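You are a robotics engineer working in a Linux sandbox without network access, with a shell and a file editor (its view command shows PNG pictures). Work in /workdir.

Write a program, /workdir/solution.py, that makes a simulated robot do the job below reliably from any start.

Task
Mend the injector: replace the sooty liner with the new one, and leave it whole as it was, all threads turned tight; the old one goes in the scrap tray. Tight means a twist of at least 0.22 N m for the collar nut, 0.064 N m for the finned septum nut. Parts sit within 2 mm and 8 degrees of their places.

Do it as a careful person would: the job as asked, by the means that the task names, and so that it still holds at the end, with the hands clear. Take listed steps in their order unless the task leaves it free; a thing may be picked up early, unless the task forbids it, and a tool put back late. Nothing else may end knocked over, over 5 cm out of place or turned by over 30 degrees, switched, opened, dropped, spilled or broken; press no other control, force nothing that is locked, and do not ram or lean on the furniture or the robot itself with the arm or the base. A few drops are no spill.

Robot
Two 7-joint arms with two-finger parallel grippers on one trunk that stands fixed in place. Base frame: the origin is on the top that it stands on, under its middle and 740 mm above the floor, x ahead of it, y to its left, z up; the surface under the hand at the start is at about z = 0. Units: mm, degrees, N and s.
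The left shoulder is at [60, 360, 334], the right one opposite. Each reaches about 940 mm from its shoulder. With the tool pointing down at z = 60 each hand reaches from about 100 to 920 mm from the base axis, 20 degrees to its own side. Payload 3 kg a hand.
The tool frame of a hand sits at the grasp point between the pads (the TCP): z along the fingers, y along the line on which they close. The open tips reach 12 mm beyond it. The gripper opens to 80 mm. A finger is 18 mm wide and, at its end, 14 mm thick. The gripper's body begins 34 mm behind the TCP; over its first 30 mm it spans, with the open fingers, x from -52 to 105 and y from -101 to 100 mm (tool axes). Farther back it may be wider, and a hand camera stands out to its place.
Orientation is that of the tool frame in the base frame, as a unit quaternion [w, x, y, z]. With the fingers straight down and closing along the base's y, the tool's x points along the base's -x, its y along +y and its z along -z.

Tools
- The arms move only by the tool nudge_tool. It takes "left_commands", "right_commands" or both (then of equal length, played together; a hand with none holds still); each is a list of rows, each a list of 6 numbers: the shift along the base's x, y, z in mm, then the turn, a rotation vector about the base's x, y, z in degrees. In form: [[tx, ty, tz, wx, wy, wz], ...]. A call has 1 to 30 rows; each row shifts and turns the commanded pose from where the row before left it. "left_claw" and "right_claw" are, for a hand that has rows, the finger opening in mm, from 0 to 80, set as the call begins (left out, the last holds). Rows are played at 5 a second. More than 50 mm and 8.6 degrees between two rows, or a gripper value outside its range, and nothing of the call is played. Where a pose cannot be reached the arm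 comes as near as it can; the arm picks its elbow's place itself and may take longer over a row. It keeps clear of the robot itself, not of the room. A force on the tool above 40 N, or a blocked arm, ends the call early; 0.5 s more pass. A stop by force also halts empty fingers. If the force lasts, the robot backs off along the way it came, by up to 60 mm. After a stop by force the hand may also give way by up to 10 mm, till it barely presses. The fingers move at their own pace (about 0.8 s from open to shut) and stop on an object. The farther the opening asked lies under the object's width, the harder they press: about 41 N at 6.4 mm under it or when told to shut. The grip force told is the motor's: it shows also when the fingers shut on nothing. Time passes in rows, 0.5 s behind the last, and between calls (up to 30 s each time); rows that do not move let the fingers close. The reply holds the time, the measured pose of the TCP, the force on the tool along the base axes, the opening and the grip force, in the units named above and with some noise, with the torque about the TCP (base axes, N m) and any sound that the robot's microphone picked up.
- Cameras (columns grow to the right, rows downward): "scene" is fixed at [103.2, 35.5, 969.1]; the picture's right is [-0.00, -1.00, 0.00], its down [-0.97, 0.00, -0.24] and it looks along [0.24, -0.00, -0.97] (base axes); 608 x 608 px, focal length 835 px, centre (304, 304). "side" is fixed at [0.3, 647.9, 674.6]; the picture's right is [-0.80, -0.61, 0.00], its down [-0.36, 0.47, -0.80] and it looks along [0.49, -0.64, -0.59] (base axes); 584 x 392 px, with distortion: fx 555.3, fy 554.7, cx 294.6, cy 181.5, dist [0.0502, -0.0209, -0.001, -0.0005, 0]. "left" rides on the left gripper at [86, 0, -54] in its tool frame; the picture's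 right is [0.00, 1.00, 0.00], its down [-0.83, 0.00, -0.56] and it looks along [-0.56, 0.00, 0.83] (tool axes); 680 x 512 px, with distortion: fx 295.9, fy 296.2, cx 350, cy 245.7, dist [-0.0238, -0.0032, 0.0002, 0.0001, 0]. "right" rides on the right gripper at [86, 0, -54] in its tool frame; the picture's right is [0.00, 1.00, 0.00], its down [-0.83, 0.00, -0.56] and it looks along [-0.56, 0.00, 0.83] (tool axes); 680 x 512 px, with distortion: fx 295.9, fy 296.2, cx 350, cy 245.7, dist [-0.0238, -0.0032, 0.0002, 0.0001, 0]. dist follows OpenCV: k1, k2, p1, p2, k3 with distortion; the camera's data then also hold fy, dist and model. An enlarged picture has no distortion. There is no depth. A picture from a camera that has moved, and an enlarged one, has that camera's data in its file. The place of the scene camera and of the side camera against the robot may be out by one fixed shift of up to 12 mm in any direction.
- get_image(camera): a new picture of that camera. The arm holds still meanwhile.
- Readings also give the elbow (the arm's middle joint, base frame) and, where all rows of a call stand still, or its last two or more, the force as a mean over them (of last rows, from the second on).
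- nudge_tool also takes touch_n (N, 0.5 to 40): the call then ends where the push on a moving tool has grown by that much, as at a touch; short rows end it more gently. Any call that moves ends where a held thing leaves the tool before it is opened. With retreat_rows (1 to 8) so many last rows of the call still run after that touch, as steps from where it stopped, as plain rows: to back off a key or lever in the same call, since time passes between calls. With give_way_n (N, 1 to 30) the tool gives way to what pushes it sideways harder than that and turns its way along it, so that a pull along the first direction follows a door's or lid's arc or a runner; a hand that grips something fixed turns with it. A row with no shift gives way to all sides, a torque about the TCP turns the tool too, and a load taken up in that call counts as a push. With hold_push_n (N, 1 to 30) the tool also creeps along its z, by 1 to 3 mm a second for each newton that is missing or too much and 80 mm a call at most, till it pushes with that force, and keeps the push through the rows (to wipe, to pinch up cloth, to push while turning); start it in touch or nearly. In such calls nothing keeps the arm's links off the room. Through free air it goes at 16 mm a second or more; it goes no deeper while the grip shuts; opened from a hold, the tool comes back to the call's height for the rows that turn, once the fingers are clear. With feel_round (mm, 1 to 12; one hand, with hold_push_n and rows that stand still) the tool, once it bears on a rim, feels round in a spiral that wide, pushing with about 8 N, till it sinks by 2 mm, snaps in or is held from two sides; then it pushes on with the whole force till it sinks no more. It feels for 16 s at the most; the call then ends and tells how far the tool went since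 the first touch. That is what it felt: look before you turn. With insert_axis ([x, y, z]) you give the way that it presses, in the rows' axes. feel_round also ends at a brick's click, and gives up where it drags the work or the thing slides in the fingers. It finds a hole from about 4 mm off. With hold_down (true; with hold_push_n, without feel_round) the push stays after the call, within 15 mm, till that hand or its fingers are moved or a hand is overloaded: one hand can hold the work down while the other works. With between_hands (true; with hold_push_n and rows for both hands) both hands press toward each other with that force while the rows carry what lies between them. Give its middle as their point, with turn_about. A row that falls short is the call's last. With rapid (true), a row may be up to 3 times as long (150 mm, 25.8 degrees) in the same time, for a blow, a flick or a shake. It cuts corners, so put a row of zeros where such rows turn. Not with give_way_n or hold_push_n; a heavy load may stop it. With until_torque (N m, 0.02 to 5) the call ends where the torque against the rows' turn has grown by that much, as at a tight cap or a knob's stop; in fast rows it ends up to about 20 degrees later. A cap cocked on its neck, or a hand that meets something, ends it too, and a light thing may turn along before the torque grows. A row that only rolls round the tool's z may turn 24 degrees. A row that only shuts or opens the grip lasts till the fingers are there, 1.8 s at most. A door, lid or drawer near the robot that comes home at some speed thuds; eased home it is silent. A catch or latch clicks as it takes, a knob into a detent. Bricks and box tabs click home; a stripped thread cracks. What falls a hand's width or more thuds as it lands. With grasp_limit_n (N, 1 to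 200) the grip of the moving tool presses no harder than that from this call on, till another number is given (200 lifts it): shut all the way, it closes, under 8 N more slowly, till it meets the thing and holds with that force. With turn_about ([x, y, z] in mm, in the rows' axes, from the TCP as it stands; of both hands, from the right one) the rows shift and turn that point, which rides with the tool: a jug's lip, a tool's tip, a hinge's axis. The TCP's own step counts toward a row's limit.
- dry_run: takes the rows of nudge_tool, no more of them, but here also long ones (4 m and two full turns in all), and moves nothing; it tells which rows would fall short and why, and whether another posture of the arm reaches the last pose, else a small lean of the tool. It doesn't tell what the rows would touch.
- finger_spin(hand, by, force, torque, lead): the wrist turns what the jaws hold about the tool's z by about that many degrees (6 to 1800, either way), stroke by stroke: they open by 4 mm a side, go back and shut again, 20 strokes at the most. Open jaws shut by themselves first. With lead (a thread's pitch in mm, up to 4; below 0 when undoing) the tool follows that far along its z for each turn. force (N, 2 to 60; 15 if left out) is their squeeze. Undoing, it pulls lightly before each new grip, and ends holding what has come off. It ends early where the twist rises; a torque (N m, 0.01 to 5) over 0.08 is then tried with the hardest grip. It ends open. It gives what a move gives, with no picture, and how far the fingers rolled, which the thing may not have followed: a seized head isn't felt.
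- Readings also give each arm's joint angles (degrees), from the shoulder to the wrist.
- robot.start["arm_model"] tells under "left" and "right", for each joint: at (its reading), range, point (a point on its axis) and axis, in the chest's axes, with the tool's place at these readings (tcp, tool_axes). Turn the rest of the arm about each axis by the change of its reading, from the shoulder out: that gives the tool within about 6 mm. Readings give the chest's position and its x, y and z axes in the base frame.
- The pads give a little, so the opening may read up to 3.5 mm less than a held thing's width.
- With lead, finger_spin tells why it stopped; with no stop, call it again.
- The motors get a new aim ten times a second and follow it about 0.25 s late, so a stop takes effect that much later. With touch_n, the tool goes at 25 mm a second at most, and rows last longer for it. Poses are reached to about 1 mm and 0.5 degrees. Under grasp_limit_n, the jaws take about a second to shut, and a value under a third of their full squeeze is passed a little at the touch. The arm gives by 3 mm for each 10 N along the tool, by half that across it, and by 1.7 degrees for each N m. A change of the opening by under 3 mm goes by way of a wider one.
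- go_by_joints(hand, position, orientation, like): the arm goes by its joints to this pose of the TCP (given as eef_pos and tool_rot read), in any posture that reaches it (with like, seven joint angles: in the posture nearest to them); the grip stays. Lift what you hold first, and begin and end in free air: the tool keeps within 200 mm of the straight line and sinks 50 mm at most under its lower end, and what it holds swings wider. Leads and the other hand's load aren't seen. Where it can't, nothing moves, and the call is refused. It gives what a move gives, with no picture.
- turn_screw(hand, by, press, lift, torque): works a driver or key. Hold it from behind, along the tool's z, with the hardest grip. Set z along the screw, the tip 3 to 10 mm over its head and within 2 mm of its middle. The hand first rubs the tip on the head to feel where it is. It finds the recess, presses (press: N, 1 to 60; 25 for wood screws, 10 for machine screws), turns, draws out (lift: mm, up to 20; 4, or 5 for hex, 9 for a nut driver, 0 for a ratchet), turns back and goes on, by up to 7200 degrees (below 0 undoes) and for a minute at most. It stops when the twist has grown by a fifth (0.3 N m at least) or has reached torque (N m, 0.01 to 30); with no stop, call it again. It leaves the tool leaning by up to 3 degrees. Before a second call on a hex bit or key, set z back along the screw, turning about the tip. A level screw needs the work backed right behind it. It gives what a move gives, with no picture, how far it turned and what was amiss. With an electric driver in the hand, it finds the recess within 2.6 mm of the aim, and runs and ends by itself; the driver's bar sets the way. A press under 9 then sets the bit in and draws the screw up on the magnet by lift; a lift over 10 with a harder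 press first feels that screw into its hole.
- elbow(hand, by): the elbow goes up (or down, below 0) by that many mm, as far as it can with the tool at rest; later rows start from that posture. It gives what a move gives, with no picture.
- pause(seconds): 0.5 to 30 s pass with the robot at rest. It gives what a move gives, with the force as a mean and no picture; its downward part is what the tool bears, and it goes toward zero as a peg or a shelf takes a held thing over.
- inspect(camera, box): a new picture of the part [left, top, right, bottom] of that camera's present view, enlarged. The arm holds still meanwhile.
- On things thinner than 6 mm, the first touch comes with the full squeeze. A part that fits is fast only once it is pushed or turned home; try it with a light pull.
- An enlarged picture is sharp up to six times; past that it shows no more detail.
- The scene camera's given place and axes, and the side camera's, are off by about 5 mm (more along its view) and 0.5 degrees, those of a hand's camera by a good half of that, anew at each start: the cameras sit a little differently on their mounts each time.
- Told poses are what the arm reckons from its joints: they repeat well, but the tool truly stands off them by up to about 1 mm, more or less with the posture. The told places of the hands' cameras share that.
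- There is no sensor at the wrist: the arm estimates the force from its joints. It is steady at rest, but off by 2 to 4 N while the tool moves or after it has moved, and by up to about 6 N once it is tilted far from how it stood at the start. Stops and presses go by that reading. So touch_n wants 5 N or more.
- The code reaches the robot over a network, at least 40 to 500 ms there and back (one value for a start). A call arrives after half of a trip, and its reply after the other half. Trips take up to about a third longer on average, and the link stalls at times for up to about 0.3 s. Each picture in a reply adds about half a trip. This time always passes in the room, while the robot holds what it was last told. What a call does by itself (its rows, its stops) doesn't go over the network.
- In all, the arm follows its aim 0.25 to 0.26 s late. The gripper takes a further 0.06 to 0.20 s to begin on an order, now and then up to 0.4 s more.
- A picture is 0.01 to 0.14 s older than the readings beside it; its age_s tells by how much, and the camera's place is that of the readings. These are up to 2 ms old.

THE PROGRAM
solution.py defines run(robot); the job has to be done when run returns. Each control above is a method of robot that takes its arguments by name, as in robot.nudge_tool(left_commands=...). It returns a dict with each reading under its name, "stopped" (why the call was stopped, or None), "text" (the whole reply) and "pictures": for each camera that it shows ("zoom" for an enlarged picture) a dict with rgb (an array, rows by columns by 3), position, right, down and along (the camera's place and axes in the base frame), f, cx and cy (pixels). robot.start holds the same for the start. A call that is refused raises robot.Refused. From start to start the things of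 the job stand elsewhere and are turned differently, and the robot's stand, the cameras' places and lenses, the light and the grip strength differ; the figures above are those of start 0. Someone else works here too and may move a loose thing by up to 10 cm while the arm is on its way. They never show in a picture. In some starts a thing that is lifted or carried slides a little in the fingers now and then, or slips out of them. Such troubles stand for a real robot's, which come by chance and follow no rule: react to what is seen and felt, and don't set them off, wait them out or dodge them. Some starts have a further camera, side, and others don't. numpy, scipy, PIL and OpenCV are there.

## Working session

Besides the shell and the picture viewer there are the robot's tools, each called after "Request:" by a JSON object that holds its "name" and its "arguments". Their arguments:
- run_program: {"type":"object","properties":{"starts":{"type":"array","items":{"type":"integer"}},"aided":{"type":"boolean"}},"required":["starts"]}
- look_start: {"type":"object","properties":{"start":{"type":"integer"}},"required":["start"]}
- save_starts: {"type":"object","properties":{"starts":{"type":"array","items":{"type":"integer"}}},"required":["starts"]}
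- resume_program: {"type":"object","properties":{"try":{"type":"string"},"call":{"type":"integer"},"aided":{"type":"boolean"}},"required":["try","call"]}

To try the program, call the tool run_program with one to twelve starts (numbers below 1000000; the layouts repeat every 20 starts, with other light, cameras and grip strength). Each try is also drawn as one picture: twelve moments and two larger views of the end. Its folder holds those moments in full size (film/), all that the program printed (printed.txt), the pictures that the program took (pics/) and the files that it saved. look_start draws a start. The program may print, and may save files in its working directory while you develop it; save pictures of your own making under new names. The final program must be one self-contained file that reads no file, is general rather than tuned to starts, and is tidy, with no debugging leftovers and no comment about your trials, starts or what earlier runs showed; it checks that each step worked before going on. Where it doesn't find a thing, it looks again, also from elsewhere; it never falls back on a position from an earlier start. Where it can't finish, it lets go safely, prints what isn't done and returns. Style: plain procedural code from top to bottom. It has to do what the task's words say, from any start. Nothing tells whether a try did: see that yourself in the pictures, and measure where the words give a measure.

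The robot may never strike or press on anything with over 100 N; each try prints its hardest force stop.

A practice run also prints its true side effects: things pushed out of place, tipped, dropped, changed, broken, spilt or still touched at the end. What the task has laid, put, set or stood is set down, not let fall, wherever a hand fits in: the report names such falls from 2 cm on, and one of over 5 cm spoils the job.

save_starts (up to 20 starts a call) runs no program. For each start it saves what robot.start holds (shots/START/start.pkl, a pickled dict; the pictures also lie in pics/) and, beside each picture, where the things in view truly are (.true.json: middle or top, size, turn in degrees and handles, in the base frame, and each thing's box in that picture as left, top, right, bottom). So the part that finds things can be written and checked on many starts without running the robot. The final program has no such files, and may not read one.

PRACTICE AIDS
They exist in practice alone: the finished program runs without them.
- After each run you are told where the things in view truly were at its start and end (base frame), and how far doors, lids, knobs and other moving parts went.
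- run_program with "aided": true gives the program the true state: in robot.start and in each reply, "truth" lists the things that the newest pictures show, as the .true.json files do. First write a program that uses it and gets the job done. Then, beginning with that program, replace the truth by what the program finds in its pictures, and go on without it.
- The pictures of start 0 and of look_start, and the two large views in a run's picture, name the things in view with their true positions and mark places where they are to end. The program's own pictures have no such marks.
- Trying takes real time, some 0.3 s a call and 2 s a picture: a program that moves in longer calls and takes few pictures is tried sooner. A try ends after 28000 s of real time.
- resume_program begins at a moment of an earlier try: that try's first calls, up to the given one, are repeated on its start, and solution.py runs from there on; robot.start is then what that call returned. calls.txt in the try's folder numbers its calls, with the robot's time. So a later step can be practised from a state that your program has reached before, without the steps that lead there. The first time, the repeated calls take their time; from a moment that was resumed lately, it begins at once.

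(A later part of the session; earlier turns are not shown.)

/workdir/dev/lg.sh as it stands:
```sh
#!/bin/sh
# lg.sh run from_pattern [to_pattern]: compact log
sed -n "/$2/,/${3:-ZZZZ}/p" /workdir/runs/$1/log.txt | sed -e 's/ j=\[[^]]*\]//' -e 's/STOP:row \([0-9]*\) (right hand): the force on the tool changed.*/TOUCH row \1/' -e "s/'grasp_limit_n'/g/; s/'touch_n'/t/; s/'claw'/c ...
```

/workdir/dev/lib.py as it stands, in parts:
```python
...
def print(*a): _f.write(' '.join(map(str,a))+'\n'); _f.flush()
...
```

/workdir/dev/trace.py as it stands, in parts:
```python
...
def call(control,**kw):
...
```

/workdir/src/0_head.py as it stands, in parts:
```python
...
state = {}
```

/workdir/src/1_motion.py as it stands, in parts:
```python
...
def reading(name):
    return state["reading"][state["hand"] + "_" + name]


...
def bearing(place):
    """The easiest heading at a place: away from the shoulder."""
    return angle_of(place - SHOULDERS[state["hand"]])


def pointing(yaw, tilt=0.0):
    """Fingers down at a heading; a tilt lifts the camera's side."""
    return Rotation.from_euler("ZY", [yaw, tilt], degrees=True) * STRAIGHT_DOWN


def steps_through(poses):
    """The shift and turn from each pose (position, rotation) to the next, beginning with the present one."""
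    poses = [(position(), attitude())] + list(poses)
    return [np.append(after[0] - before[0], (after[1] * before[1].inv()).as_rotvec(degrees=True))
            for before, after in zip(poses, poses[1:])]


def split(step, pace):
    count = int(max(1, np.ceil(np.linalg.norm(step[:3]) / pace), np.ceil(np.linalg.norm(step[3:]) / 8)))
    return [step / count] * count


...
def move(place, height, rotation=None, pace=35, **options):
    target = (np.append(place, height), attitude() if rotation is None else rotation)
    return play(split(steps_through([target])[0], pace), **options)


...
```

Request:
{"name": "run_program", "arguments": {"starts": [2,3,4,6,7,9,11,12,13,16,113,119], "aided": true}}

```text
start 2: the program ran to its end; ended at 347 s after 247 calls; force stops 0; side effects: none; picture: runs/017_start2/film.png
truly, at the start (base frame, mm): injector base middle [276.0, 74.0, 42.0], turned -116.0 degrees; liner middle [294.0, 261.0, 47.0], turned -77.0 degrees; collar nut middle [276.0, 74.0, 83.0], turned -116.0 degrees; finned septum nut middle [276.0, 74.0, 123.0], turned -116.0 degrees; heat guard middle [276.0, 74.0, 77.0], turned -116.0 degrees; scrap tray top [266.0, -115.0, 4.0], turned -101.0 degrees; green wipes box middle [580.0, 485.0, 40.0], turned -82.0 degrees; injector leaflet middle [571.0, 120.0, 133.0], turned -88.0 degrees; purple glove carton middle [580.0, -285.0, 35.0], turned -96.0 degrees; new liner stand middle [286.0, 259.0, 21.0], turned -77.0 degrees
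truly, at the end (base frame, mm): injector base middle [272.0, 70.0, 42.0], turned -124.0 degrees; collar nut middle [272.0, 70.0, 83.0], turned 177.0 degrees; finned septum nut middle [272.0, 71.0, 123.0], turned -125.0 degrees; heat guard middle [272.0, 70.0, 77.0], turned -124.0 degrees; sooty liner middle [265.0, -109.0, 8.0], turned 173.0 degrees; scrap tray top [265.0, -117.0, 4.0], turned -101.0 degrees; scrap tray middle [265.0, -117.0, 11.0], turned -101.0 degrees; new liner stand middle [286.0, 259.0, 21.0], turned -76.0 degrees; injector leaflet middle [571.0, 120.0, 133.0], turned -88.0 degrees; green wipes box middle [580.0, 485.0, 40.0], turned -82.0 degrees
The injector is mended.

start 3: the program ran to its end; ended at 440 s after 247 calls; force stops 0; side effects: none; picture: runs/017_start3/film.png
truly, at the start (base frame, mm): injector base middle [334.0, 61.0, 42.0], turned -94.0 degrees; liner middle [229.0, 225.0, 47.0], turned -90.0 degrees; collar nut middle [334.0, 61.0, 83.0], turned -94.0 degrees; finned septum nut middle [334.0, 61.0, 123.0], turned -94.0 degrees; heat guard middle [334.0, 61.0, 77.0], turned -94.0 degrees; scrap tray top [239.0, -138.0, 4.0], turned -121.0 degrees; green wipes box middle [530.0, 435.0, 40.0], turned -82.0 degrees; purple glove carton middle [530.0, -335.0, 35.0], turned -96.0 degrees; injector leaflet middle [520.0, 3.0, 133.0], turned -86.0 degrees
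truly, at the end (base frame, mm): injector base middle [332.0, 60.0, 42.0], turned -98.0 degrees; collar nut middle [332.0, 60.0, 83.0], turned -159.0 degrees; finned septum nut middle [333.0, 60.0, 123.0], turned -99.0 degrees; heat guard middle [332.0, 60.0, 77.0], turned -99.0 degrees; sooty liner middle [242.0, -135.0, 8.0], turned -33.0 degrees; scrap tray top [238.0, -140.0, 4.0], turned -121.0 degrees; injector leaflet middle [520.0, 3.0, 133.0], turned -86.0 degrees; new liner stand middle [221.0, 224.0, 21.0], turned -90.0 degrees; scrap tray middle [238.0, -140.0, 11.0], turned -121.0 degrees; green wipes box middle [530.0, 435.0, 40.0], turned -82.0 degrees
truly, parts that move: white mailer right outer wall turns from 90 (shut) to 0 (open) degrees: -0 at the start, -0 to -0 on the way, -0 at the end; white mailer right wall top turns from 90 (shut) to 0 (open) degrees: 0 at the start, 0 to 0 on the way, 0 at the end; white mailer right inner wall turns from 90 (shut) to 0 (open) degrees: 0 at the start, 0 to 0 on the way, 0 at the end
The injector is mended.

start 4: the program ran to its end; ended at 409 s after 247 calls; force stops 0; side effects: none; picture: runs/017_start4/film.png
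truly, at the start (base frame, mm): injector base middle [350.0, -13.0, 42.0], turned -65.0 degrees; liner middle [288.0, 182.0, 47.0], turned -89.0 degrees; collar nut middle [350.0, -13.0, 83.0], turned -65.0 degrees; finned septum nut middle [350.0, -13.0, 123.0], turned -65.0 degrees; heat guard middle [350.0, -13.0, 77.0], turned -65.0 degrees; scrap tray top [269.0, -203.0, 4.0], turned -96.0 degrees; purple glove carton middle [580.0, -385.0, 35.0], turned -96.0 degrees; injector leaflet middle [569.0, 13.0, 133.0], turned -93.0 degrees; green wipes box middle [580.0, 385.0, 40.0], turned -82.0 degrees; new liner stand middle [280.0, 182.0, 21.0], turned -89.0 degrees
truly, at the end (base frame, mm): injector base middle [345.0, -13.0, 42.0], turned -72.0 degrees; liner middle [345.0, -13.0, 61.0], turned -118.0 degrees; collar nut middle [345.0, -13.0, 83.0], turned -137.0 degrees; finned septum nut middle [345.0, -13.0, 123.0], turned -73.0 degrees; heat guard middle [345.0, -13.0, 77.0], turned -73.0 degrees; scrap tray top [268.0, -205.0, 4.0], turned -96.0 degrees; injector leaflet middle [569.0, 13.0, 133.0], turned -93.0 degrees; new liner stand middle [279.0, 182.0, 21.0], turned -89.0 degrees; scrap tray middle [268.0, -205.0, 11.0], turned -96.0 degrees; green wipes box middle [580.0, 385.0, 40.0], turned -82.0 degrees
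The injector is mended.

start 6: the program ran to its end; ended at 355 s after 248 calls; force stops 0; side effects: none; picture: runs/017_start6/film.png
truly, at the start (base frame, mm): injector base middle [248.0, 70.0, 42.0], turned -128.0 degrees; liner middle [198.0, 240.0, 47.0], turned -90.0 degrees; collar nut middle [248.0, 70.0, 83.0], turned -128.0 degrees; finned septum nut middle [248.0, 70.0, 123.0], turned -128.0 degrees; heat guard middle [248.0, 70.0, 77.0], turned -128.0 degrees; scrap tray top [203.0, -150.0, 4.0], turned -86.0 degrees; injector leaflet middle [464.0, 57.0, 133.0], turned -87.0 degrees; green wipes box middle [480.0, 435.0, 40.0], turned -82.0 degrees; purple glove carton middle [480.0, -335.0, 35.0], turned -96.0 degrees; new liner stand middle [190.0, 240.0, 21.0], turned -90.0 degrees
truly, at the end (base frame, mm): injector base middle [246.0, 67.0, 42.0], turned -132.0 degrees; liner middle [246.0, 67.0, 61.0], turned -128.0 degrees; collar nut middle [246.0, 67.0, 83.0], turned -177.0 degrees; finned septum nut middle [245.0, 68.0, 123.0], turned -133.0 degrees; heat guard middle [246.0, 67.0, 77.0], turned -132.0 degrees; scrap tray top [203.0, -151.0, 4.0], turned -86.0 degrees; injector leaflet middle [464.0, 57.0, 133.0], turned -87.0 degrees; new liner stand middle [189.0, 240.0, 21.0], turned -90.0 degrees; scrap tray middle [203.0, -151.0, 11.0], turned -86.0 degrees; green wipes box middle [480.0, 435.0, 40.0], turned -82.0 degrees
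The injector is mended.

start 7: the program ran to its end; ended at 420 s after 267 calls; force stops 0; side effects: none; picture: runs/017_start7/film.png
truly, at the start (base frame, mm): injector base middle [327.0, 115.0, 42.0], turned -118.0 degrees; liner middle [304.0, 278.0, 47.0], turned -88.0 degrees; collar nut middle [327.0, 115.0, 83.0], turned -118.0 degrees; finned septum nut middle [327.0, 115.0, 123.0], turned -118.0 degrees; heat guard middle [327.0, 115.0, 77.0], turned -118.0 degrees; scrap tray top [287.0, -90.0, 4.0], turned -80.0 degrees; green wipes box middle [580.0, 485.0, 40.0], turned -82.0 degrees; injector leaflet middle [555.0, 99.0, 133.0], turned -95.0 degrees; new liner stand middle [296.0, 278.0, 21.0], turned -88.0 degrees; purple glove carton middle [580.0, -285.0, 35.0], turned -96.0 degrees; scrap tray middle [287.0, -90.0, 11.0], turned -80.0 degrees
truly, at the end (base frame, mm): injector base middle [328.0, 116.0, 42.0], turned -132.0 degrees; liner middle [329.0, 116.0, 61.0], turned -106.0 degrees; collar nut middle [328.0, 116.0, 83.0], turned 175.0 degrees; finned septum nut middle [329.0, 115.0, 123.0], turned -132.0 degrees; heat guard middle [328.0, 116.0, 77.0], turned -132.0 degrees; scrap tray top [287.0, -92.0, 4.0], turned -80.0 degrees; injector leaflet middle [555.0, 99.0, 133.0], turned -95.0 degrees; new liner stand middle [296.0, 277.0, 21.0], turned -88.0 degrees; scrap tray middle [287.0, -92.0, 11.0], turned -80.0 degrees; green wipes box middle [580.0, 485.0, 40.0], turned -82.0 degrees
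The injector is mended.

start 9: the program ran to its end; ended at 414 s after 247 calls; force stops 0; side effects: none; picture: runs/017_start9/film.png
truly, at the start (base frame, mm): injector base middle [320.0, 96.0, 42.0], turned -111.0 degrees; liner middle [335.0, 274.0, 47.0], turned -93.0 degrees; collar nut middle [320.0, 96.0, 83.0], turned -111.0 degrees; finned septum nut middle [320.0, 96.0, 123.0], turned -111.0 degrees; heat guard middle [320.0, 96.0, 77.0], turned -111.0 degrees; scrap tray top [342.0, -89.0, 4.0], turned -88.0 degrees; green wipes box middle [630.0, 485.0, 40.0], turned -82.0 degrees; injector leaflet middle [591.0, 159.0, 133.0], turned -93.0 degrees; purple glove carton middle [630.0, -285.0, 35.0], turned -96.0 degrees; new liner stand middle [327.0, 275.0, 21.0], turned -93.0 degrees; scrap tray middle [342.0, -89.0, 11.0], turned -88.0 degrees
truly, at the end (base frame, mm): injector base middle [321.0, 93.0, 42.0], turned -116.0 degrees; liner middle [322.0, 94.0, 61.0], turned -106.0 degrees; collar nut middle [321.0, 93.0, 83.0], turned 176.0 degrees; finned septum nut middle [322.0, 93.0, 123.0], turned -117.0 degrees; heat guard middle [321.0, 93.0, 77.0], turned -118.0 degrees; sooty liner middle [341.0, -85.0, 8.0], turned -1.0 degrees; scrap tray top [342.0, -90.0, 4.0], turned -88.0 degrees; new liner stand middle [327.0, 275.0, 21.0], turned -93.0 degrees; scrap tray middle [342.0, -90.0, 11.0], turned -88.0 degrees; injector leaflet middle [591.0, 159.0, 133.0], turned -93.0 degrees; green wipes box middle [630.0, 485.0, 40.0], turned -82.0 degrees
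The injector is mended.

start 11: the program ran to its end; ended at 226 s after 134 calls; force stops 0; side effects: none; picture: runs/017_start11/film.png
truly, at the start (base frame, mm): injector base middle [198.0, -42.0, 42.0], turned -123.0 degrees; liner middle [234.0, 130.0, 47.0], turned -91.0 degrees; collar nut middle [198.0, -42.0, 83.0], turned -123.0 degrees; finned septum nut middle [198.0, -42.0, 123.0], turned -123.0 degrees; heat guard middle [198.0, -42.0, 77.0], turned -123.0 degrees; scrap tray top [234.0, -248.0, 4.0], turned -79.0 degrees; injector leaflet middle [502.0, -107.0, 133.0], turned -84.0 degrees; purple glove carton middle [530.0, -435.0, 35.0], turned -96.0 degrees; scrap tray middle [234.0, -248.0, 11.0], turned -79.0 degrees
truly, at the end (base frame, mm): injector base middle [198.0, -42.0, 42.0], turned -123.0 degrees; liner middle [234.0, 130.0, 47.0], turned -91.0 degrees; collar nut middle [369.0, 169.0, 9.0], turned -171.0 degrees; finned septum nut middle [369.0, 169.0, 43.0], turned -154.0 degrees; heat guard middle [339.0, -80.0, 37.0], turned 166.0 degrees; sooty liner middle [395.0, -405.0, 4.0], turned -130.0 degrees; scrap tray top [234.0, -248.0, 4.0], turned -79.0 degrees; purple glove carton middle [530.0, -435.0, 35.0], turned -96.0 degrees; scrap tray middle [234.0, -248.0, 11.0], turned -79.0 degrees; injector leaflet middle [505.0, -108.0, 133.0], turned -85.0 degrees; green wipes box middle [530.0, 335.0, 40.0], turned -82.0 degrees
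Stopped: can't find the tray. Not done: scrap the sooty liner, fit the new liner, fit the head, tighten the collar nut, tighten the septum nut, fit the guard.

start 12: the program ran to its end; ended at 276 s after 207 calls; force stops 1, the hardest at 40 N; side effects: none; picture: runs/017_start12/film.png
truly, at the start (base frame, mm): injector base middle [341.0, -44.0, 42.0], turned -97.0 degrees; liner middle [301.0, 110.0, 47.0], turned -89.0 degrees; collar nut middle [341.0, -44.0, 83.0], turned -97.0 degrees; finned septum nut middle [341.0, -44.0, 123.0], turned -97.0 degrees; heat guard middle [341.0, -44.0, 77.0], turned -97.0 degrees; scrap tray top [305.0, -269.0, 4.0], turned -81.0 degrees; injector leaflet middle [570.0, -113.0, 133.0], turned -93.0 degrees; purple glove carton middle [580.0, -435.0, 35.0], turned -96.0 degrees; green wipes box middle [580.0, 335.0, 40.0], turned -82.0 degrees; scrap tray middle [305.0, -269.0, 11.0], turned -81.0 degrees; new liner stand middle [293.0, 109.0, 21.0], turned -89.0 degrees
truly, at the end (base frame, mm): injector base middle [340.0, -44.0, 42.0], turned -98.0 degrees; liner middle [340.0, -44.0, 61.0], turned -108.0 degrees; collar nut middle [340.0, -44.0, 83.0], turned -139.0 degrees; finned septum nut middle [340.0, -44.0, 123.0], turned -99.0 degrees; heat guard middle [221.0, -10.0, 37.0], turned -130.0 degrees; sooty liner middle [306.0, -264.0, 8.0], turned 6.0 degrees; scrap tray top [305.0, -271.0, 4.0], turned -81.0 degrees; injector leaflet middle [570.0, -113.0, 133.0], turned -93.0 degrees; new liner stand middle [294.0, 109.0, 21.0], turned -89.0 degrees; scrap tray middle [305.0, -271.0, 11.0], turned -81.0 degrees; green wipes box middle [580.0, 335.0, 40.0], turned -82.0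 degrees
Stopped: the arm was stopped: stopped in row 4 (right hand): the force on the tool passed its limit at 40 N (the readings are from after the stop); the commanded pose is now the measured one. Not done: tighten the collar nut, tighten the septum nut, fit the guard.

start 13: the program ran to its end; ended at 282 s after 209 calls; force stops 1, the hardest at 40 N; side effects: none; picture: runs/017_start13/film.png
truly, at the start (base frame, mm): injector base middle [206.0, -20.0, 42.0], turned -105.0 degrees; liner middle [248.0, 140.0, 47.0], turned -90.0 degrees; collar nut middle [206.0, -20.0, 83.0], turned -105.0 degrees; finned septum nut middle [206.0, -20.0, 123.0], turned -105.0 degrees; heat guard middle [206.0, -20.0, 77.0], turned -105.0 degrees; scrap tray top [248.0, -274.0, 4.0], turned -104.0 degrees; injector leaflet middle [493.0, -63.0, 133.0], turned -88.0 degrees; purple glove carton middle [530.0, -435.0, 35.0], turned -96.0 degrees; scrap tray middle [248.0, -274.0, 11.0], turned -104.0 degrees; green wipes box middle [530.0, 335.0, 40.0], turned -82.0 degrees
truly, at the end (base frame, mm): injector base middle [205.0, -21.0, 42.0], turned -108.0 degrees; liner middle [205.0, -21.0, 61.0], turned -138.0 degrees; collar nut middle [205.0, -21.0, 83.0], turned -154.0 degrees; finned septum nut middle [205.0, -21.0, 123.0], turned -108.0 degrees; heat guard middle [310.0, -101.0, 37.0], turned -76.0 degrees; sooty liner middle [248.0, -277.0, 8.0], turned -24.0 degrees; scrap tray top [248.0, -275.0, 4.0], turned -104.0 degrees; new liner stand middle [240.0, 140.0, 21.0], turned -90.0 degrees; injector leaflet middle [493.0, -63.0, 133.0], turned -88.0 degrees; scrap tray middle [248.0, -275.0, 11.0], turned -104.0 degrees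; green wipes box middle [530.0, 335.0, 40.0], turned -82.0 degrees
Stopped: the arm was stopped: stopped in row 7 (right hand): the force on the tool passed its limit at 40 N (the readings are from after the stop); the commanded pose is now the measured one. Not done: tighten the collar nut, tighten the septum nut, fit the guard.

start 16: the program ran to its end; ended at 199 s after 127 calls; force stops 0; side effects: none; picture: runs/017_start16/film.png
truly, at the start (base frame, mm): injector base middle [181.0, 70.0, 42.0], turned -95.0 degrees; liner middle [148.0, 222.0, 47.0], turned -103.0 degrees; collar nut middle [181.0, 70.0, 83.0], turned -95.0 degrees; finned septum nut middle [181.0, 70.0, 123.0], turned -95.0 degrees; heat guard middle [181.0, 70.0, 77.0], turned -95.0 degrees; scrap tray top [127.0, -110.0, 4.0], turned -88.0 degrees; green wipes box middle [430.0, 435.0, 40.0], turned -82.0 degrees; injector leaflet middle [405.0, 26.0, 133.0], turned -94.0 degrees
truly, at the end (base frame, mm): injector base middle [180.0, 69.0, 42.0], turned -95.0 degrees; liner middle [148.0, 222.0, 47.0], turned -103.0 degrees; injector head middle [241.0, -69.0, 22.0], turned -162.0 degrees; collar nut middle [241.0, -68.0, 9.0], turned 176.0 degrees; finned septum nut middle [241.0, -69.0, 43.0], turned -162.0 degrees; heat guard middle [251.0, 211.0, 37.0], turned -98.0 degrees; sooty liner middle [127.0, -101.0, 8.0], turned -164.0 degrees; scrap tray top [127.0, -112.0, 4.0], turned -88.0 degrees; new liner stand middle [140.0, 224.0, 21.0], turned -103.0 degrees; injector leaflet middle [405.0, 26.0, 133.0], turned -94.0 degrees; scrap tray middle [127.0, -112.0, 11.0], turned -88.0 degrees; green wipes box middle [430.0, 435.0, 40.0],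 turned -82.0 degrees
Stopped: the hand can't reach the place it needs. Not done: fit the new liner, fit the head, tighten the collar nut, tighten the septum nut, fit the guard.

start 113: the program ran to its end; ended at 262 s after 158 calls; force stops 0; side effects: none; picture: runs/017_start113/film.png
truly, at the start (base frame, mm): injector base middle [206.0, -20.0, 42.0], turned -105.0 degrees; liner middle [248.0, 140.0, 47.0], turned -90.0 degrees; collar nut middle [206.0, -20.0, 83.0], turned -105.0 degrees; finned septum nut middle [206.0, -20.0, 123.0], turned -105.0 degrees; heat guard middle [206.0, -20.0, 77.0], turned -105.0 degrees; scrap tray top [249.0, -274.0, 4.0], turned -104.0 degrees; injector leaflet middle [493.0, -63.0, 133.0], turned -88.0 degrees; purple glove carton middle [530.0, -435.0, 35.0], turned -96.0 degrees; green wipes box middle [530.0, 335.0, 40.0], turned -82.0 degrees
truly, at the end (base frame, mm): injector base middle [206.0, -20.0, 42.0], turned -105.0 degrees; liner middle [248.0, 140.0, 47.0], turned -90.0 degrees; collar nut middle [360.0, 222.0, 9.0], turned -154.0 degrees; finned septum nut middle [360.0, 222.0, 43.0], turned -134.0 degrees; heat guard middle [330.0, -111.0, 37.0], turned -129.0 degrees; sooty liner middle [429.0, -430.0, 39.0], turned 178.0 degrees; scrap tray top [249.0, -274.0, 4.0], turned -104.0 degrees; purple glove carton middle [530.0, -435.0, 35.0], turned -96.0 degrees; scrap tray middle [249.0, -274.0, 11.0], turned -104.0 degrees; injector leaflet middle [493.0, -63.0, 133.0], turned -88.0 degrees; green wipes box middle [530.0, 335.0, 40.0], turned -82.0 degrees
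Stopped: can't find the tray. Not done: scrap the sooty liner, fit the new liner, fit the head, tighten the collar nut, tighten the septum nut, fit the guard.

start 119: the program ran to its end; ended at 382 s after 247 calls; force stops 0; side effects: none; picture: runs/017_start119/film.png
truly, at the start (base frame, mm): injector base middle [380.0, 42.0, 42.0], turned -94.0 degrees; liner middle [331.0, 214.0, 47.0], turned -89.0 degrees; injector head middle [380.0, 42.0, 102.0], turned -94.0 degrees; collar nut middle [380.0, 42.0, 83.0], turned -94.0 degrees; finned septum nut middle [380.0, 42.0, 123.0], turned -94.0 degrees; heat guard middle [380.0, 42.0, 77.0], turned -94.0 degrees; scrap tray top [305.0, -124.0, 4.0], turned -109.0 degrees; purple glove carton middle [630.0, -335.0, 35.0], turned -96.0 degrees; injector leaflet middle [600.0, 63.0, 133.0], turned -84.0 degrees; green wipes box middle [630.0, 435.0, 40.0], turned -82.0 degrees; scrap tray middle [305.0, -124.0, 11.0], turned -109.0 degrees; new liner stand middle [323.0, 214.0, 21.0], turned -89.0 degrees
truly, at the end (base frame, mm): injector base middle [378.0, 42.0, 42.0], turned -99.0 degrees; liner middle [378.0, 42.0, 61.0], turned -107.0 degrees; injector head middle [378.0, 43.0, 102.0], turned -99.0 degrees; collar nut middle [378.0, 42.0, 83.0], turned -160.0 degrees; finned septum nut middle [378.0, 43.0, 123.0], turned -99.0 degrees; heat guard middle [378.0, 42.0, 77.0], turned -100.0 degrees; sooty liner middle [306.0, -118.0, 8.0], turned -22.0 degrees; scrap tray top [305.0, -125.0, 4.0], turned -109.0 degrees; injector leaflet middle [600.0, 63.0, 133.0], turned -84.0 degrees; new liner stand middle [322.0, 214.0, 21.0], turned -89.0 degrees; scrap tray middle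 [305.0, -125.0, 11.0], turned -109.0 degrees; green wipes box middle [630.0, 435.0, 40.0], turned -82.0 degrees
The injector is mended.
```

```bash
cd /workdir
grep -l "left the tool" runs/017*/log.txt; grep -H "heard" runs/017*/log.txt | grep -v "pop\|snap" | cut -c1-60,170-260; grep -H "out of reach" runs/017*/log.txt | sed -e 's/ F=.*g=[0-9.]*//' | cut -c1-330; dev/lg.sh 017_start12 '> tighten_collar' | tail -32
```

```text
runs/017_start12/log.txt:  #114 t=153.4 r [0.0, 0.0, 110.0, 0.0] -> p=[301.2, -232.6, 51.2] y=98.9 j=[-15, 6, 30, 170, -58, 9, -26]  ["right hand out of reach, approached as far as the arm can: row 2 (row 2: the arm would meet the robot's body; short by 22.0 mm and 0.0 degrees)"]
runs/017_start12/log.txt:  #116 t=155.3 r [0.0, 0.0, 104.8, 0.0]{'claw': 26} -> p=[301.0, -232.7, 51.2] y=98.9 j=[-15, 6, 30, 170, -58, 9, -26]  ["right hand out of reach, approached as far as the arm can: row 1 (row 1: the arm would meet the robot's body; short by 35.0 mm and 0.0 degrees)"]
runs/017_start13/log.txt:  #112 t=150.7 r [7.3, 32.8, -56.3, -0.1]{'grasp_limit_n': 4, 'touch_n': 15} -> p=[253.9, -254.8, 61.0] y=76.7 j=[96, -6, -68, 174, -45, 31, -5]  ["right hand out of reach, approached as far as the arm can: row 11 (row 11: the arm would meet the robot's body; short by 3.0 mm and 2.0 degrees)"]
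runs/017_start16/log.txt:  #124 t=195.6 r [-26.5, 90.5, -24.4, -49.7] -> p=[145.2, 200.3, 137.4] y=44.5 j=[44, 25, 38, 123, -24, 40, 54]  ['right hand out of reach, approached as far as the arm can: row 6 (row 6: the arm would meet the other arm; short by 10.0 mm and 5.0 degrees)']
runs/017_start16/log.txt:  #125 t=196.6 r [-5.9, 21.7, -5.9, -12.3] -> p=[145.2, 200.1, 137.3] y=44.6 j=[44, 25, 38, 123, -24, 40, 54]  ['right hand out of reach, approached as far as the arm can: row 1 (row 1: the arm would meet the other arm; short by 12.0 mm and 6.0 degrees)']
runs/017_start16/log.txt:#127 t=199.0 r [0.0, 0.0, 122.7, 0.0] -> p=[145.0, 200.2, 138.8] y=44.6 j=[44, 25, 38, 123, -24, 40, 53]  ['right hand out of reach, approached as far as the arm can: row 1 (row 1: the arm would meet the other arm; short by 23.0 mm and 0.0 degrees)']
 > stroke 48.60 160 -70 12 33
  #184 t=234.7 [0.0,0.0,0.0,229.8] -> p=[338.3,-44.1,100.2] y=-151.0 F=[1.6,-0.3,-0.1] Tz=0.22 o=41.8 g=0.1  
  #185 t=236.1 [0.0,0.0,0.0,0.0]{g: 12,c: 0} -> p=[338.8,-44.9,100.3] y=-151.8 F=[2.7,-3.8,0.1] Tz=0.16 o=33.6 g=10.3  
  #186 t=238.8 [0.0,0.0,-1.0,-230.0] -> p=[339.7,-44.5,99.5] y=-21.8 F=[3.5,0.0,0.2] Tz=0.1 o=33.5 g=10.3  
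  #187 t=240.6 [0.0,0.0,0.0,0.0]{c: 42} -> p=[339.7,-44.5,99.4] y=-21.9 F=[-1.0,-0.2,0.0] Tz=0.09 o=42.5 g=0.0  
  #188 t=241.4 [0.0,0.0,1.0,0.0] -> p=[338.4,-44.1,100.5] y=-21.4 F=[-0.8,-0.8,0.3] Tz=0.13 o=42.5 g=0.1  
 #189 t=242.2 [0.0,0.0,-1.0,0.0] -> p=[338.3,-44.1,99.3] y=-21.6 F=[-1.3,-0.3,0.4] Tz=0.1 o=42.5 g=0.1  
 > stroke 48.60 160 -70 12 33
  #190 t=244.9 [0.0,0.0,0.0,230.2] -> p=[338.7,-44.1,99.2] y=-151.2 F=[-0.3,-0.2,1.3] Tz=0.01 o=42.5 g=0.1  
  #191 t=246.3 [0.0,0.0,0.0,0.0]{g: 12,c: 0} -> p=[339.3,-44.9,99.6] y=-151.6 F=[1.0,-3.7,1.5] Tz=0.01 o=33.7 g=11.3  
  #192 t=249.4 [0.0,0.0,0.0,-230.0] -> p=[338.2,-43.8,99.4] y=-21.3 F=[0.9,-0.3,2.4] Tz=-0.07 o=32.8 g=10.8  
  #193 t=250.6 [0.0,0.0,0.0,0.0]{c: 42} -> p=[338.2,-43.9,99.3] y=-21.3 F=[0.3,-0.8,1.8] Tz=-0.06 o=41.8 g=0.1  
 > stroke 48.60 160 -70 12 33
  #194 t=253.1 [0.0,0.0,0.0,229.9] -> p=[338.9,-43.7,99.3] y=-151.2 F=[-0.2,-0.4,1.3] Tz=-0.05 o=41.8 g=0.1  
  #195 t=254.3 [0.0,0.0,0.0,0.0]{g: 12,c: 0} -> p=[339.3,-44.7,99.3] y=-151.4 F=[1.4,-4.0,1.3] Tz=0.02 o=33.6 g=11.4  
  #196 t=256.9 [0.0,0.0,0.0,-230.0] -> p=[339.5,-44.4,99.0] y=-21.8 F=[5.3,-1.0,-0.4] Tz=0.06 o=33.5 g=11.2  
  #197 t=258.3 [0.0,0.0,0.0,0.0]{c: 42} -> p=[339.5,-44.4,99.0] y=-21.9 F=[0.3,-0.4,-0.7] Tz=0.07 o=42.5 g=0.1  
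 > stroke 48.60 160 -70 12 33
  #198 t=261.0 [0.0,0.0,0.0,230.5] -> p=[338.4,-43.7,99.4] y=-150.7 F=[0.5,-0.4,-0.3] Tz=0.0 o=42.5 g=0.0  
  #199 t=262.6 [0.0,0.0,0.0,0.0]{g: 12,c: 0} -> p=[339.2,-44.6,99.5] y=-151.1 F=[1.4,-3.9,0.7] Tz=0.01 o=33.7 g=10.4  
  #200 t=265.7 [0.0,0.0,0.0,-230.0] -> p=[338.2,-43.8,99.6] y=-21.2 F=[0.1,0.6,0.3] Tz=0.01 o=33.4 g=11.4  
  #201 t=266.7 [0.0,0.0,0.0,0.0]{c: 42} -> p=[338.1,-43.9,99.5] y=-21.2 F=[-0.5,0.0,0.3] Tz=0.03 o=42.4 g=0.1  
 > stroke 48.60 160 -70 12 33
  #202 t=269.2 [0.0,0.0,0.0,229.8] -> p=[338.6,-43.9,99.5] y=-151.0 F=[-0.6,0.1,-0.1] Tz=0.11 o=42.4 g=0.1  
  #203 t=270.8 [0.0,0.0,0.0,0.0]{g: 12,c: 0} -> p=[338.8,-44.8,99.2] y=-151.3 F=[1.2,-2.5,0.4] Tz=0.16 o=32.9 g=10.8  
  #204 t=272.1 [0.0,0.0,0.0,-230.0] -> p=[338.4,-44.4,100.0] y=160.0 F=[-0.1,-0.1,0.3] Tz=0.12 o=33.5 g=12.7 STOP:row 4 (right hand): the force on the tool passed its limit at 40 N (the read
 ! stroke RuntimeError('the arm was stopped: stopped in row 4 (right hand): the force on the tool passed its limit at 40 N (the readings are from after the stop); the commanded pose is now t
! tighten_collar RuntimeError('the arm was stopped: stopped in row 4 (right hand): the force on the tool passed its limit at 40 N (the readings are from after the stop); the commanded pose i
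> let_go
 #205 t=273.0 [0.0,0.0,-83.0,0.0]{t: 6} -> p=[338.4,-44.4,100.0] y=160.0 F=[-0.3,-0.4,1.2] Tz=0.11 o=33.5 g=13.1 TOUCH row 2
 #206 t=274.0 [0.0,0.0,0.0,0.0]{c: 48.5} -> p=[338.3,-44.4,99.9] y=160.0 F=[0.0,0.4,0.5] Tz=0.07 o=48.5 g=0.2  
#207 t=276.0 [0.0,0.0,160.1,0.0] -> p=[337.7,-44.2,261.0] y=160.0 F=[0.3,-0.4,0.6] Tz=0.01 o=48.5 g=0.1  
```

```bash
cd /workdir && sed -n '/> lay_in_tray/,$p' runs/017_start11/log.txt | sed -e 's/ F=.*g=[0-9.]*//' | cut -c1-200; sed -n '/> fetch_new/,$p' runs/017_start16/log.txt | sed -e 's/ F=.*g=[0-9.]*//' | cut -c1-260; grep -h "LINER" runs/017*/log.txt; grep -h "< liner_in_hand" runs/017*/log.txt
```

```text
 > lay_in_tray
  #107 t=169.4 r [128.5, -145.3, 0.0, -33.6] -> p=[327.4, -188.6, 189.2] y=32.4 j=[18, -27, 17, 169, 13, 38, -9]  
  #108 pic20 right [0, 0, 680, 512]
  < find_plate view tray [235.1, -247.63] 150 = None
  #109 t=171.0 r [0.0, 0.0, 60.8, 0.0] -> p=[327.9, -187.8, 250.2] y=32.5 j=[18, -37, 16, 165, 12, 51, -9]  
  #110 t=173.2 r [102.1, -242.2, 169.8, -43.2] -> p=[430.0, -430.6, 420.2] y=-10.7 j=[-10, -33, 0, 138, 0, 76, 0]  
  > survey (tray)
   #111 pic21 scene [0, 0, 608, 608]
   < find_plate view tray [300.0, 0.0] 450 = ([259.0, -241.0],103.00)
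  #112 t=176.6 r [-76.6, 246.1, 0.0, 41.5] -> p=[353.2, -183.3, 420.2] y=30.9 j=[13, -42, 14, 142, 10, 78, -9]  
  #113 t=178.7 r [0.2, -1.2, -230.9, 0.0] -> p=[352.7, -185.6, 189.6] y=30.7 j=[12, -23, 22, 165, 14, 37, -10]  
  #114 pic22 right [0, 0, 680, 512]
  < find_plate view tray [259.0, -241.0] 150 = None
  #115 t=180.4 r [0.0, 0.0, 60.4, 0.0] -> p=[352.9, -185.4, 249.8] y=30.7 j=[13, -32, 19, 162, 13, 50, -10]  
  #116 t=182.5 r [77.1, -244.6, 170.2, -41.5] -> p=[430.1, -429.8, 419.8] y=-10.7 j=[-12, -33, 1, 138, 1, 75, -1]  
  > survey (tray)
   #117 pic23 scene [0, 0, 608, 608]
   < find_plate view tray [300.0, 0.0] 450 = ([259.0, -240.0],103.00)
  #118 t=185.7 r [-76.9, 246.6, 0.0, 41.8] -> p=[353.0, -182.3, 419.7] y=31.3 j=[10, -42, 17, 142, 11, 78, -11]  
  #119 t=187.9 r [0.2, -0.9, -230.4, -0.2] -> p=[353.5, -183.7, 189.7] y=31.2 j=[9, -23, 25, 165, 16, 37, -11]  
  #120 pic24 right [0, 0, 680, 512]
  < find_plate view tray [259.0, -240.0] 150 = None
  #121 t=189.5 r [0.0, 0.0, 60.3, 0.0] -> p=[353.1, -184.3, 249.8] y=31.1 j=[10, -32, 22, 161, 15, 50, -12]  
  #122 t=191.8 r [76.9, -245.7, 170.2, -41.8] -> p=[429.8, -430.0, 419.4] y=-10.8 j=[-15, -33, 4, 138, 2, 76, -2]  
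  > survey (tray)
   #123 pic25 scene [0, 0, 608, 608]
   < find_plate view tray [300.0, 0.0] 450 = ([259.0, -240.0],103.00)
  #124 t=195.1 r [-76.6, 246.8, 0.0, 41.9] -> p=[353.3, -182.3, 420.2] y=31.1 j=[7, -42, 19, 142, 12, 79, -12]  
  #125 t=197.2 r [-0.1, -0.9, -230.9, -0.0] -> p=[353.2, -182.7, 188.8] y=31.1 j=[7, -23, 27, 165, 18, 38, -13]  
  #126 pic26 right [0, 0, 680, 512]
  < find_plate view tray [259.0, -240.0] 150 = None
  #127 t=198.9 r [0.0, 0.0, 61.2, 0.0] -> p=[353.7, -183.0, 249.8] y=31.0 j=[7, -33, 25, 161, 18, 51, -14]  
  #128 t=201.2 r [76.3, -247.0, 170.2, -41.7] -> p=[430.1, -430.5, 419.8] y=-10.6 j=[-18, -33, 6, 138, 3, 76, -3]  
  > survey (tray)
   #129 pic27 scene [0, 0, 608, 608]
   < find_plate view tray [300.0, 0.0] 450 = ([259.0, -240.0],103.00)
 ! lay_in_tray RuntimeError("can't find the tray")
! scrap_old_liner RuntimeError("can't find the tray")
> let_go
 #130 t=208.8 r [0.0, 0.0, -119.6, 0.0]{'touch_n': 6} -> p=[430.3, -429.8, 300.6] y=-10.6 j=[-19, -28, 8, 152, 4, 57, -4]  
 #131 t=215.5 r [0.0, 0.0, -119.6, 0.0]{'touch_n': 6} -> p=[430.3, -430.3, 180.3] y=-10.6 j=[-19, -14, 9, 160, 4, 34, -3]  
 #132 t=221.8 r [0.0, 0.0, -119.6, 0.0]{'touch_n': 6} -> p=[430.6, -430.6, 78.0] y=-10.6 j=[-20, 7, 8, 160, -4, 14, 3] STOP:row 28 (right hand): the force on the tool changed by as much as was asked; 
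 #133 t=223.2 r [0.0, 0.0, 0.0, 0.0]{'claw': 20.9} -> p=[430.5, -430.6, 78.0] y=-10.6 j=[-20, 7, 8, 160, -4, 14, 3]  
#134 t=225.5 r [0.0, 0.0, 182.0, 0.0] -> p=[430.1, -429.4, 260.0] y=-10.4 j=[-18, -25, 7, 155, 4, 49, -3]  
 > fetch_new_liner
  #116 t=189.6 r [0.0, 0.0, 14.2, 0.0]{'claw': 26} -> p=[125.0, -70.8, 156.0] y=92.3 j=[42, -28, 44, 170, 29, 40, -34]  
  #117 t=191.6 r [39.9, 202.2, 0.0, -10.0]{'claw': 26} -> p=[165.8, 131.5, 155.9] y=82.0 j=[26, 14, 51, 136, -19, 36, 10]  
  #118 dry right hand would fall short: row 1, 2 (row 1: the arm would meet the other arm; short by 24.0 mm and 0.0 degrees; no clear posture reaches the last po
  #119 dry right hand would fall short: row 1, 2 (row 1: the arm would meet the other arm; short by 23.0 mm and 6.0 degrees; no clear posture reaches the last po
  #120 dry right hand would fall short: row 1, 2 (row 1: the arm would meet the other arm; short by 23.0 mm and 11.0 degrees; no clear posture reaches the last p
  #121 dry right hand would fall short: row 1, 2 (row 1: the arm would meet the other arm; short by 24.0 mm and 6.0 degrees; no clear posture reaches the last po
  #122 dry right hand would fall short: row 1, 2 (row 1: the arm would meet the other arm; short by 23.0 mm and 18.0 degrees; no clear posture reaches the last p
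  #123 dry right hand would fall short: row 1, 2 (row 1: the arm would meet the other arm; short by 24.0 mm and 12.0 degrees; no clear posture reaches the last p
  #124 t=195.6 r [-26.5, 90.5, -24.4, -49.7] -> p=[145.2, 200.3, 137.4] y=44.5 j=[44, 25, 38, 123, -24, 40, 54]  ['right hand out of reach, approached as far as the arm can: row 6 (row 6: the arm would meet the other arm; short by 10.0 mm and 5.0 degrees)']
  #125 t=196.6 r [-5.9, 21.7, -5.9, -12.3] -> p=[145.2, 200.1, 137.3] y=44.6 j=[44, 25, 38, 123, -24, 40, 54]  ['right hand out of reach, approached as far as the arm can: row 1 (row 1: the arm would meet the other arm; short by 12.0 mm and 6.0 degrees)']
 ! fetch_new_liner RuntimeError("the hand can't reach the place it needs")
! fit_new_liner RuntimeError("the hand can't reach the place it needs")
> let_go
 #126 t=197.9 r [0.0, 0.0, 0.0, 0.0]{'claw': 41.2} -> p=[145.2, 200.1, 137.3] y=44.6 j=[44, 25, 38, 123, -24, 40, 54]  
#127 t=199.0 r [0.0, 0.0, 122.7, 0.0] -> p=[145.0, 200.2, 138.8] y=44.6 j=[44, 25, 38, 123, -24, 40, 53]  ['right hand out of reach, approached as far as the arm can: row 1 (row 1: the arm would meet the other arm; short by 23.0 mm and 0.0 degrees)']
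  LINER ((0.70,76.65),6.06)
  LINER ((0.40,79.05),6.74)
  LINER None
  LINER ((0.55,77.85),6.49)
  LINER ((0.40,77.85),6.16)
  LINER ((-0.20,77.25),6.26)
  LINER ((0.55,78.90),6.95)
  LINER ((0.40,79.50),6.92)
  LINER ((-0.20,77.25),6.60)
  LINER ((-0.35,75.60),5.50)
  < liner_in_hand = [-0.26, 0.7, 77.06]
  < liner_in_hand = [0.84, 0.4, 77.74]
  < liner_in_hand = [0.25, 0.55, 77.49]
  < liner_in_hand = [0.46, 0.4, 77.16]
  < liner_in_hand = [-0.0, -0.2, 77.26]
  < liner_in_hand = [0.64, 0.55, 77.95]
  < liner_in_hand = [1.03, 0.4, 77.92]
  < liner_in_hand = [-0.22, -0.2, 77.6]
  < liner_in_hand = [-0.6, -0.35, 76.5]
```

```bash
cd /workdir && W=150 dev/lg.sh 017_start7 '> tighten_collar' '> fit_guard' | grep -A3 "spun_tight" | head -40; grep -c . runs/017_start7/log.txt; grep -H -B3 -A8 "LINER None" runs/017*/log.txt | cut -c1-150; diff <(grep '^ *>' runs/017_start7/log.txt | awk '{print $2}') <(grep '^ *>' runs/017_start9/log.txt | awk '{print $2}'); grep -h "< feel_nut" runs/017*/log.txt | tr -d '\n'; grep -A1 "^ *> spun_tight" runs/017_start[23469]/log.txt -A2 | grep -v '>' | grep "by" | cut -c1-60,200-400
```

```text
 > spun_tight 60.55 60 26 0.28 1.30
  #206 t=293.4 [0.0,0.0,0.0,89.8] -> p=[328.6,115.7,99.6] y=80.6 F=[-0.8,0.4,-0.4] Tz=0.06 o=42.2 g=0.1  
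  #207 t=309.6 [0,0,0,0]{'hand': 'right','by': 60,'force': 26,'torque': 0.3,'lead': 1.3} -> p=[329.7,115.5,99.3] y=20.4 F=[-1.1,0.7,0.4] Tz=0.04 o=50.
 < spun_tight = False
 #208 t=310.8 [0.0,0.0,0.0,40.2] -> p=[329.6,115.4,99.7] y=60.8 F=[-0.4,-0.6,0.0] Tz=0.08 o=50.8 g=0.1  
 #209 t=311.9 [-0.9,0.5,6.1,-0.2]{t: 6} -> p=[328.1,115.9,105.6] y=60.7 F=[-1.9,-1.2,0.2] Tz=-0.11 o=50.8 g=0.2  
 #210 t=312.7 [0.6,0.0,-4.8,-0.1]{t: 6} -> p=[328.4,115.5,100.7] y=60.3 F=[-1.2,-1.2,1.5] Tz=-0.05 o=50.8 g=0.1  
--
 > spun_tight 60.55 60 26 0.28 1.30
  #226 t=342.9 [0.0,0.0,0.0,89.5] -> p=[328.4,115.9,99.6] y=80.7 F=[-0.2,1.5,-0.5] Tz=-0.06 o=42.6 g=0.1  
  #227 t=356.0 [0,0,0,0]{'hand': 'right','by': 60,'force': 26,'torque': 0.3,'lead': 1.3} -> p=[328.3,116.1,99.4] y=69.3 F=[0.4,0.7,-0.7] Tz=-0.01 o=51
 < spun_tight = True
 > stroke 60.55 20 -5 30 33
  #228 t=356.9 [0.0,0.0,0.0,11.2] -> p=[328.4,116.1,99.4] y=80.8 F=[-0.3,0.3,0.0] Tz=0.05 o=51.5 g=0.1  
  #229 t=358.5 [0.0,0.0,0.0,0.0]{g: 30,c: 0} -> p=[328.4,116.1,99.3] y=80.8 F=[0.2,0.1,1.0] Tz=0.1 o=33.3 g=29.6  
--
 > spun_tight 60.55 720 8 0.08 1.00
  #233 t=363.8 [0.0,0.0,0.0,24.6] -> p=[328.3,116.5,126.4] y=80.8 F=[-0.8,-0.1,0.8] Tz=-0.07 o=42.2 g=0.0  
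  #234 t=376.4 [0,0,0,0]{'hand': 'right','by': 720,'force': 8,'torque': 0.1,'lead': 1.0} -> p=[329.1,116.1,126.4] y=79.3 F=[-0.9,1.5,-0.1] Tz=-0.04 o=
 < spun_tight = True
 > stroke 60.55 20 -10 13 30
  #235 t=377.3 [0.0,0.0,0.0,1.3] -> p=[329.0,116.2,126.4] y=80.6 F=[-0.9,1.6,-0.7] Tz=-0.04 o=45.5 g=0.1  
  #236 t=379.4 [0.0,0.0,0.0,0.0]{g: 13,c: 0} -> p=[329.1,116.1,126.3] y=80.6 F=[-0.9,2.0,-0.4] Tz=-0.06 o=29.4 g=9.1  
395
runs/017_start13/log.txt-  > liner_in_hand
runs/017_start13/log.txt-   #132 pic25 right [196, 182, 503, 412]
runs/017_start13/log.txt-   < hanging_tip view = None
runs/017_start13/log.txt:  LINER None
runs/017_start13/log.txt-  #133 t=172.8 r [13.6, -15.3, 0.1, -40.2] -> p=[233.2, -3.5, 189.0] y=26.8 j=[112, -17, -51, 155, -22, 38, 53] F=[0.5, -1.6,
runs/017_start13/log.txt-  > liner_in_hand
runs/017_start13/log.txt-   #134 pic26 right [196, 182, 503, 412]
runs/017_start13/log.txt-   < hanging_tip view = (0.55,77.85)
runs/017_start13/log.txt-  < liner_in_hand = [0.25, 0.55, 77.49]
runs/017_start13/log.txt-  LINER ((0.55,77.85),6.49)
runs/017_start13/log.txt-  #135 pic27 right [278, 114, 422, 222]
runs/017_start13/log.txt-  < find_opening view bore [206.0, -17.0] 84 15 = [204.53, -19.58]
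46,49d45
< stroke
< stroke
< spun_tight
< stroke
 < feel_nut = 97.10 < feel_nut = 97.10 < feel_nut = 96.60  < feel_nut = 96.70 < feel_nut = 96.60  < feel_nut = 96.60 < feel_nut = 97.20  < feel_nut = 97.10 < feel_nut = 96.70 < feel_nut = 96.80  < feel_nut = 96.70 < feel_nut = 97.40  < feel_nut = 97.50 < feel_nut = 97.00  < feel_nut = 96.50 < feel_nut = 96.70  < feel_nut = 96.80 < feel_nut = 97.20  < feel_nut = 97.00 < feel_nut = 96.70  < feel_nut = 96.70
```

```bash
cd /workdir && cat > dev/x3.py <<'E'
def probe(tag):
    state['hand']='right'; out=[]
    for yaw,tilt in ((82,0),(105,0),(125,0),(82,-12),(105,-12),(125,-12),(105,-24)):
        r=call("dry_run", right_commands=[s.tolist() for s in steps_through([(np.array([148,222,h]),pointing(yaw,tilt)) for h in (140,84)])])['text']
        out.append('ok' if 'fall short' not in r else r.split('fall short: ')[1][:8]+r.split('short by ')[1][:4])
    print(tag,np.round(state['reading']['left_joint angles']).tolist()[:4],out)
def x3():
    move(np.array([200.,110]),156,pointing(100))
    probe('rest')
    for p,z in (((520,430),420),((520,560),420),((400,700),420),((560,300),480)):
        state['hand']='left'; p=np.array(p,float); move(p,z,pointing(bearing(p))); probe((p,z))
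    state['hand']='left'; p=np.array([540.,500]); move(p,420,pointing(bearing(p)))
    for j1 in (-70,-35,35,70):
        state['hand']='left'; j=list(reading('joint angles')); s=j[0]+j[2]; j[0]=j1; j[2]=s-j1
        try: call('go_by_joints',hand='left',position=reading('eef_pos'),orientation=reading('tool_rot'),like=j)
        except Exception as e: print(e)
        probe(j1)
E
dev/r.py 017_start16 117 '[x3]' dev/x3.py
```

```text
resume 017_start16 117
```

Request:
{"name": "resume_program", "arguments": {"try": "017_start16", "call": 117}}

```text
start 16: the program ran to its end; ended at 238 s after 74 calls; force stops 0; side effects: none; picture: runs/018_start16/film.png
truly, at the start (base frame, mm): injector base middle [181.0, 70.0, 42.0], turned -95.0 degrees; liner middle [148.0, 222.0, 47.0], turned -103.0 degrees; collar nut middle [181.0, 70.0, 83.0], turned -95.0 degrees; finned septum nut middle [181.0, 70.0, 123.0], turned -95.0 degrees; heat guard middle [181.0, 70.0, 77.0], turned -95.0 degrees; scrap tray top [127.0, -110.0, 4.0], turned -88.0 degrees; green wipes box middle [430.0, 435.0, 40.0], turned -82.0 degrees; injector leaflet middle [405.0, 26.0, 133.0], turned -94.0 degrees
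truly, at the end (base frame, mm): injector base middle [180.0, 69.0, 42.0], turned -95.0 degrees; liner middle [148.0, 222.0, 47.0], turned -103.0 degrees; collar nut middle [241.0, -68.0, 9.0], turned 176.0 degrees; finned septum nut middle [241.0, -69.0, 43.0], turned -162.0 degrees; heat guard middle [251.0, 211.0, 37.0], turned -98.0 degrees; sooty liner middle [127.0, -101.0, 8.0], turned -164.0 degrees; scrap tray top [127.0, -112.0, 4.0], turned -88.0 degrees; injector leaflet middle [405.0, 26.0, 133.0], turned -94.0 degrees; new liner stand middle [140.0, 224.0, 21.0], turned -103.0 degrees; scrap tray middle [127.0, -112.0, 11.0], turned -88.0 degrees; green wipes box middle [430.0, 435.0, 40.0], turned -82.0 degrees
truly, parts that move: centrifuge lid turns from 0 (shut) to 98 (open) degrees: -0 at the start, -0 to -0 on the way, -0 at the end
rest [-7.0, -36.0, -11.0, 139.0] ['row 1, 213.0', 'row 1, 213.0', 'row 1, 213.0', 'ok', 'ok', 'ok', 'ok']
(array([520., 430.]), 420) [-0.0, -17.0, -8.0, 124.0] ['row 1, 29.0 ', 'row 1, 29.0 ', 'row 1, 29.0 ', 'ok', 'ok', 'ok', 'ok']
(array([520., 560.]), 420) [-7.0, -11.0, -15.0, 118.0] ['row 1, 219.0', 'row 1, 219.0', 'row 1, 221.0', 'ok', 'ok', 'ok', 'ok']
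(array([400., 700.]), 420) [-18.0, -16.0, -25.0, 121.0] ['row 1, 229.0', 'row 1, 229.0', 'row 1, 229.0', 'ok', 'ok', 'ok', 'ok']
(array([560., 300.]), 480) [6.0, -10.0, 1.0, 108.0] ['ok', 'ok', 'row 2 (r54.0', 'ok', 'ok', 'ok', 'ok']
-70 [-64.0, -15.0, 43.0, 118.0] ['row 1, 217.0', 'row 1, 218.0', 'row 1, 218.0', 'ok', 'ok', 'ok', 'ok']
-35 [-35.0, -12.0, 17.0, 118.0] ['row 1, 234.0', 'row 1, 234.0', 'row 1, 234.0', 'ok', 'ok', 'ok', 'ok']
35 [30.0, -15.0, -42.0, 118.0] ['ok', 'ok', 'ok', 'ok', 'ok', 'ok', 'ok']
70 [62.0, -32.0, -64.0, 116.0] ['ok', 'ok', 'ok', 'ok', 'ok', 'ok', 'ok']
The injector is mended.
```

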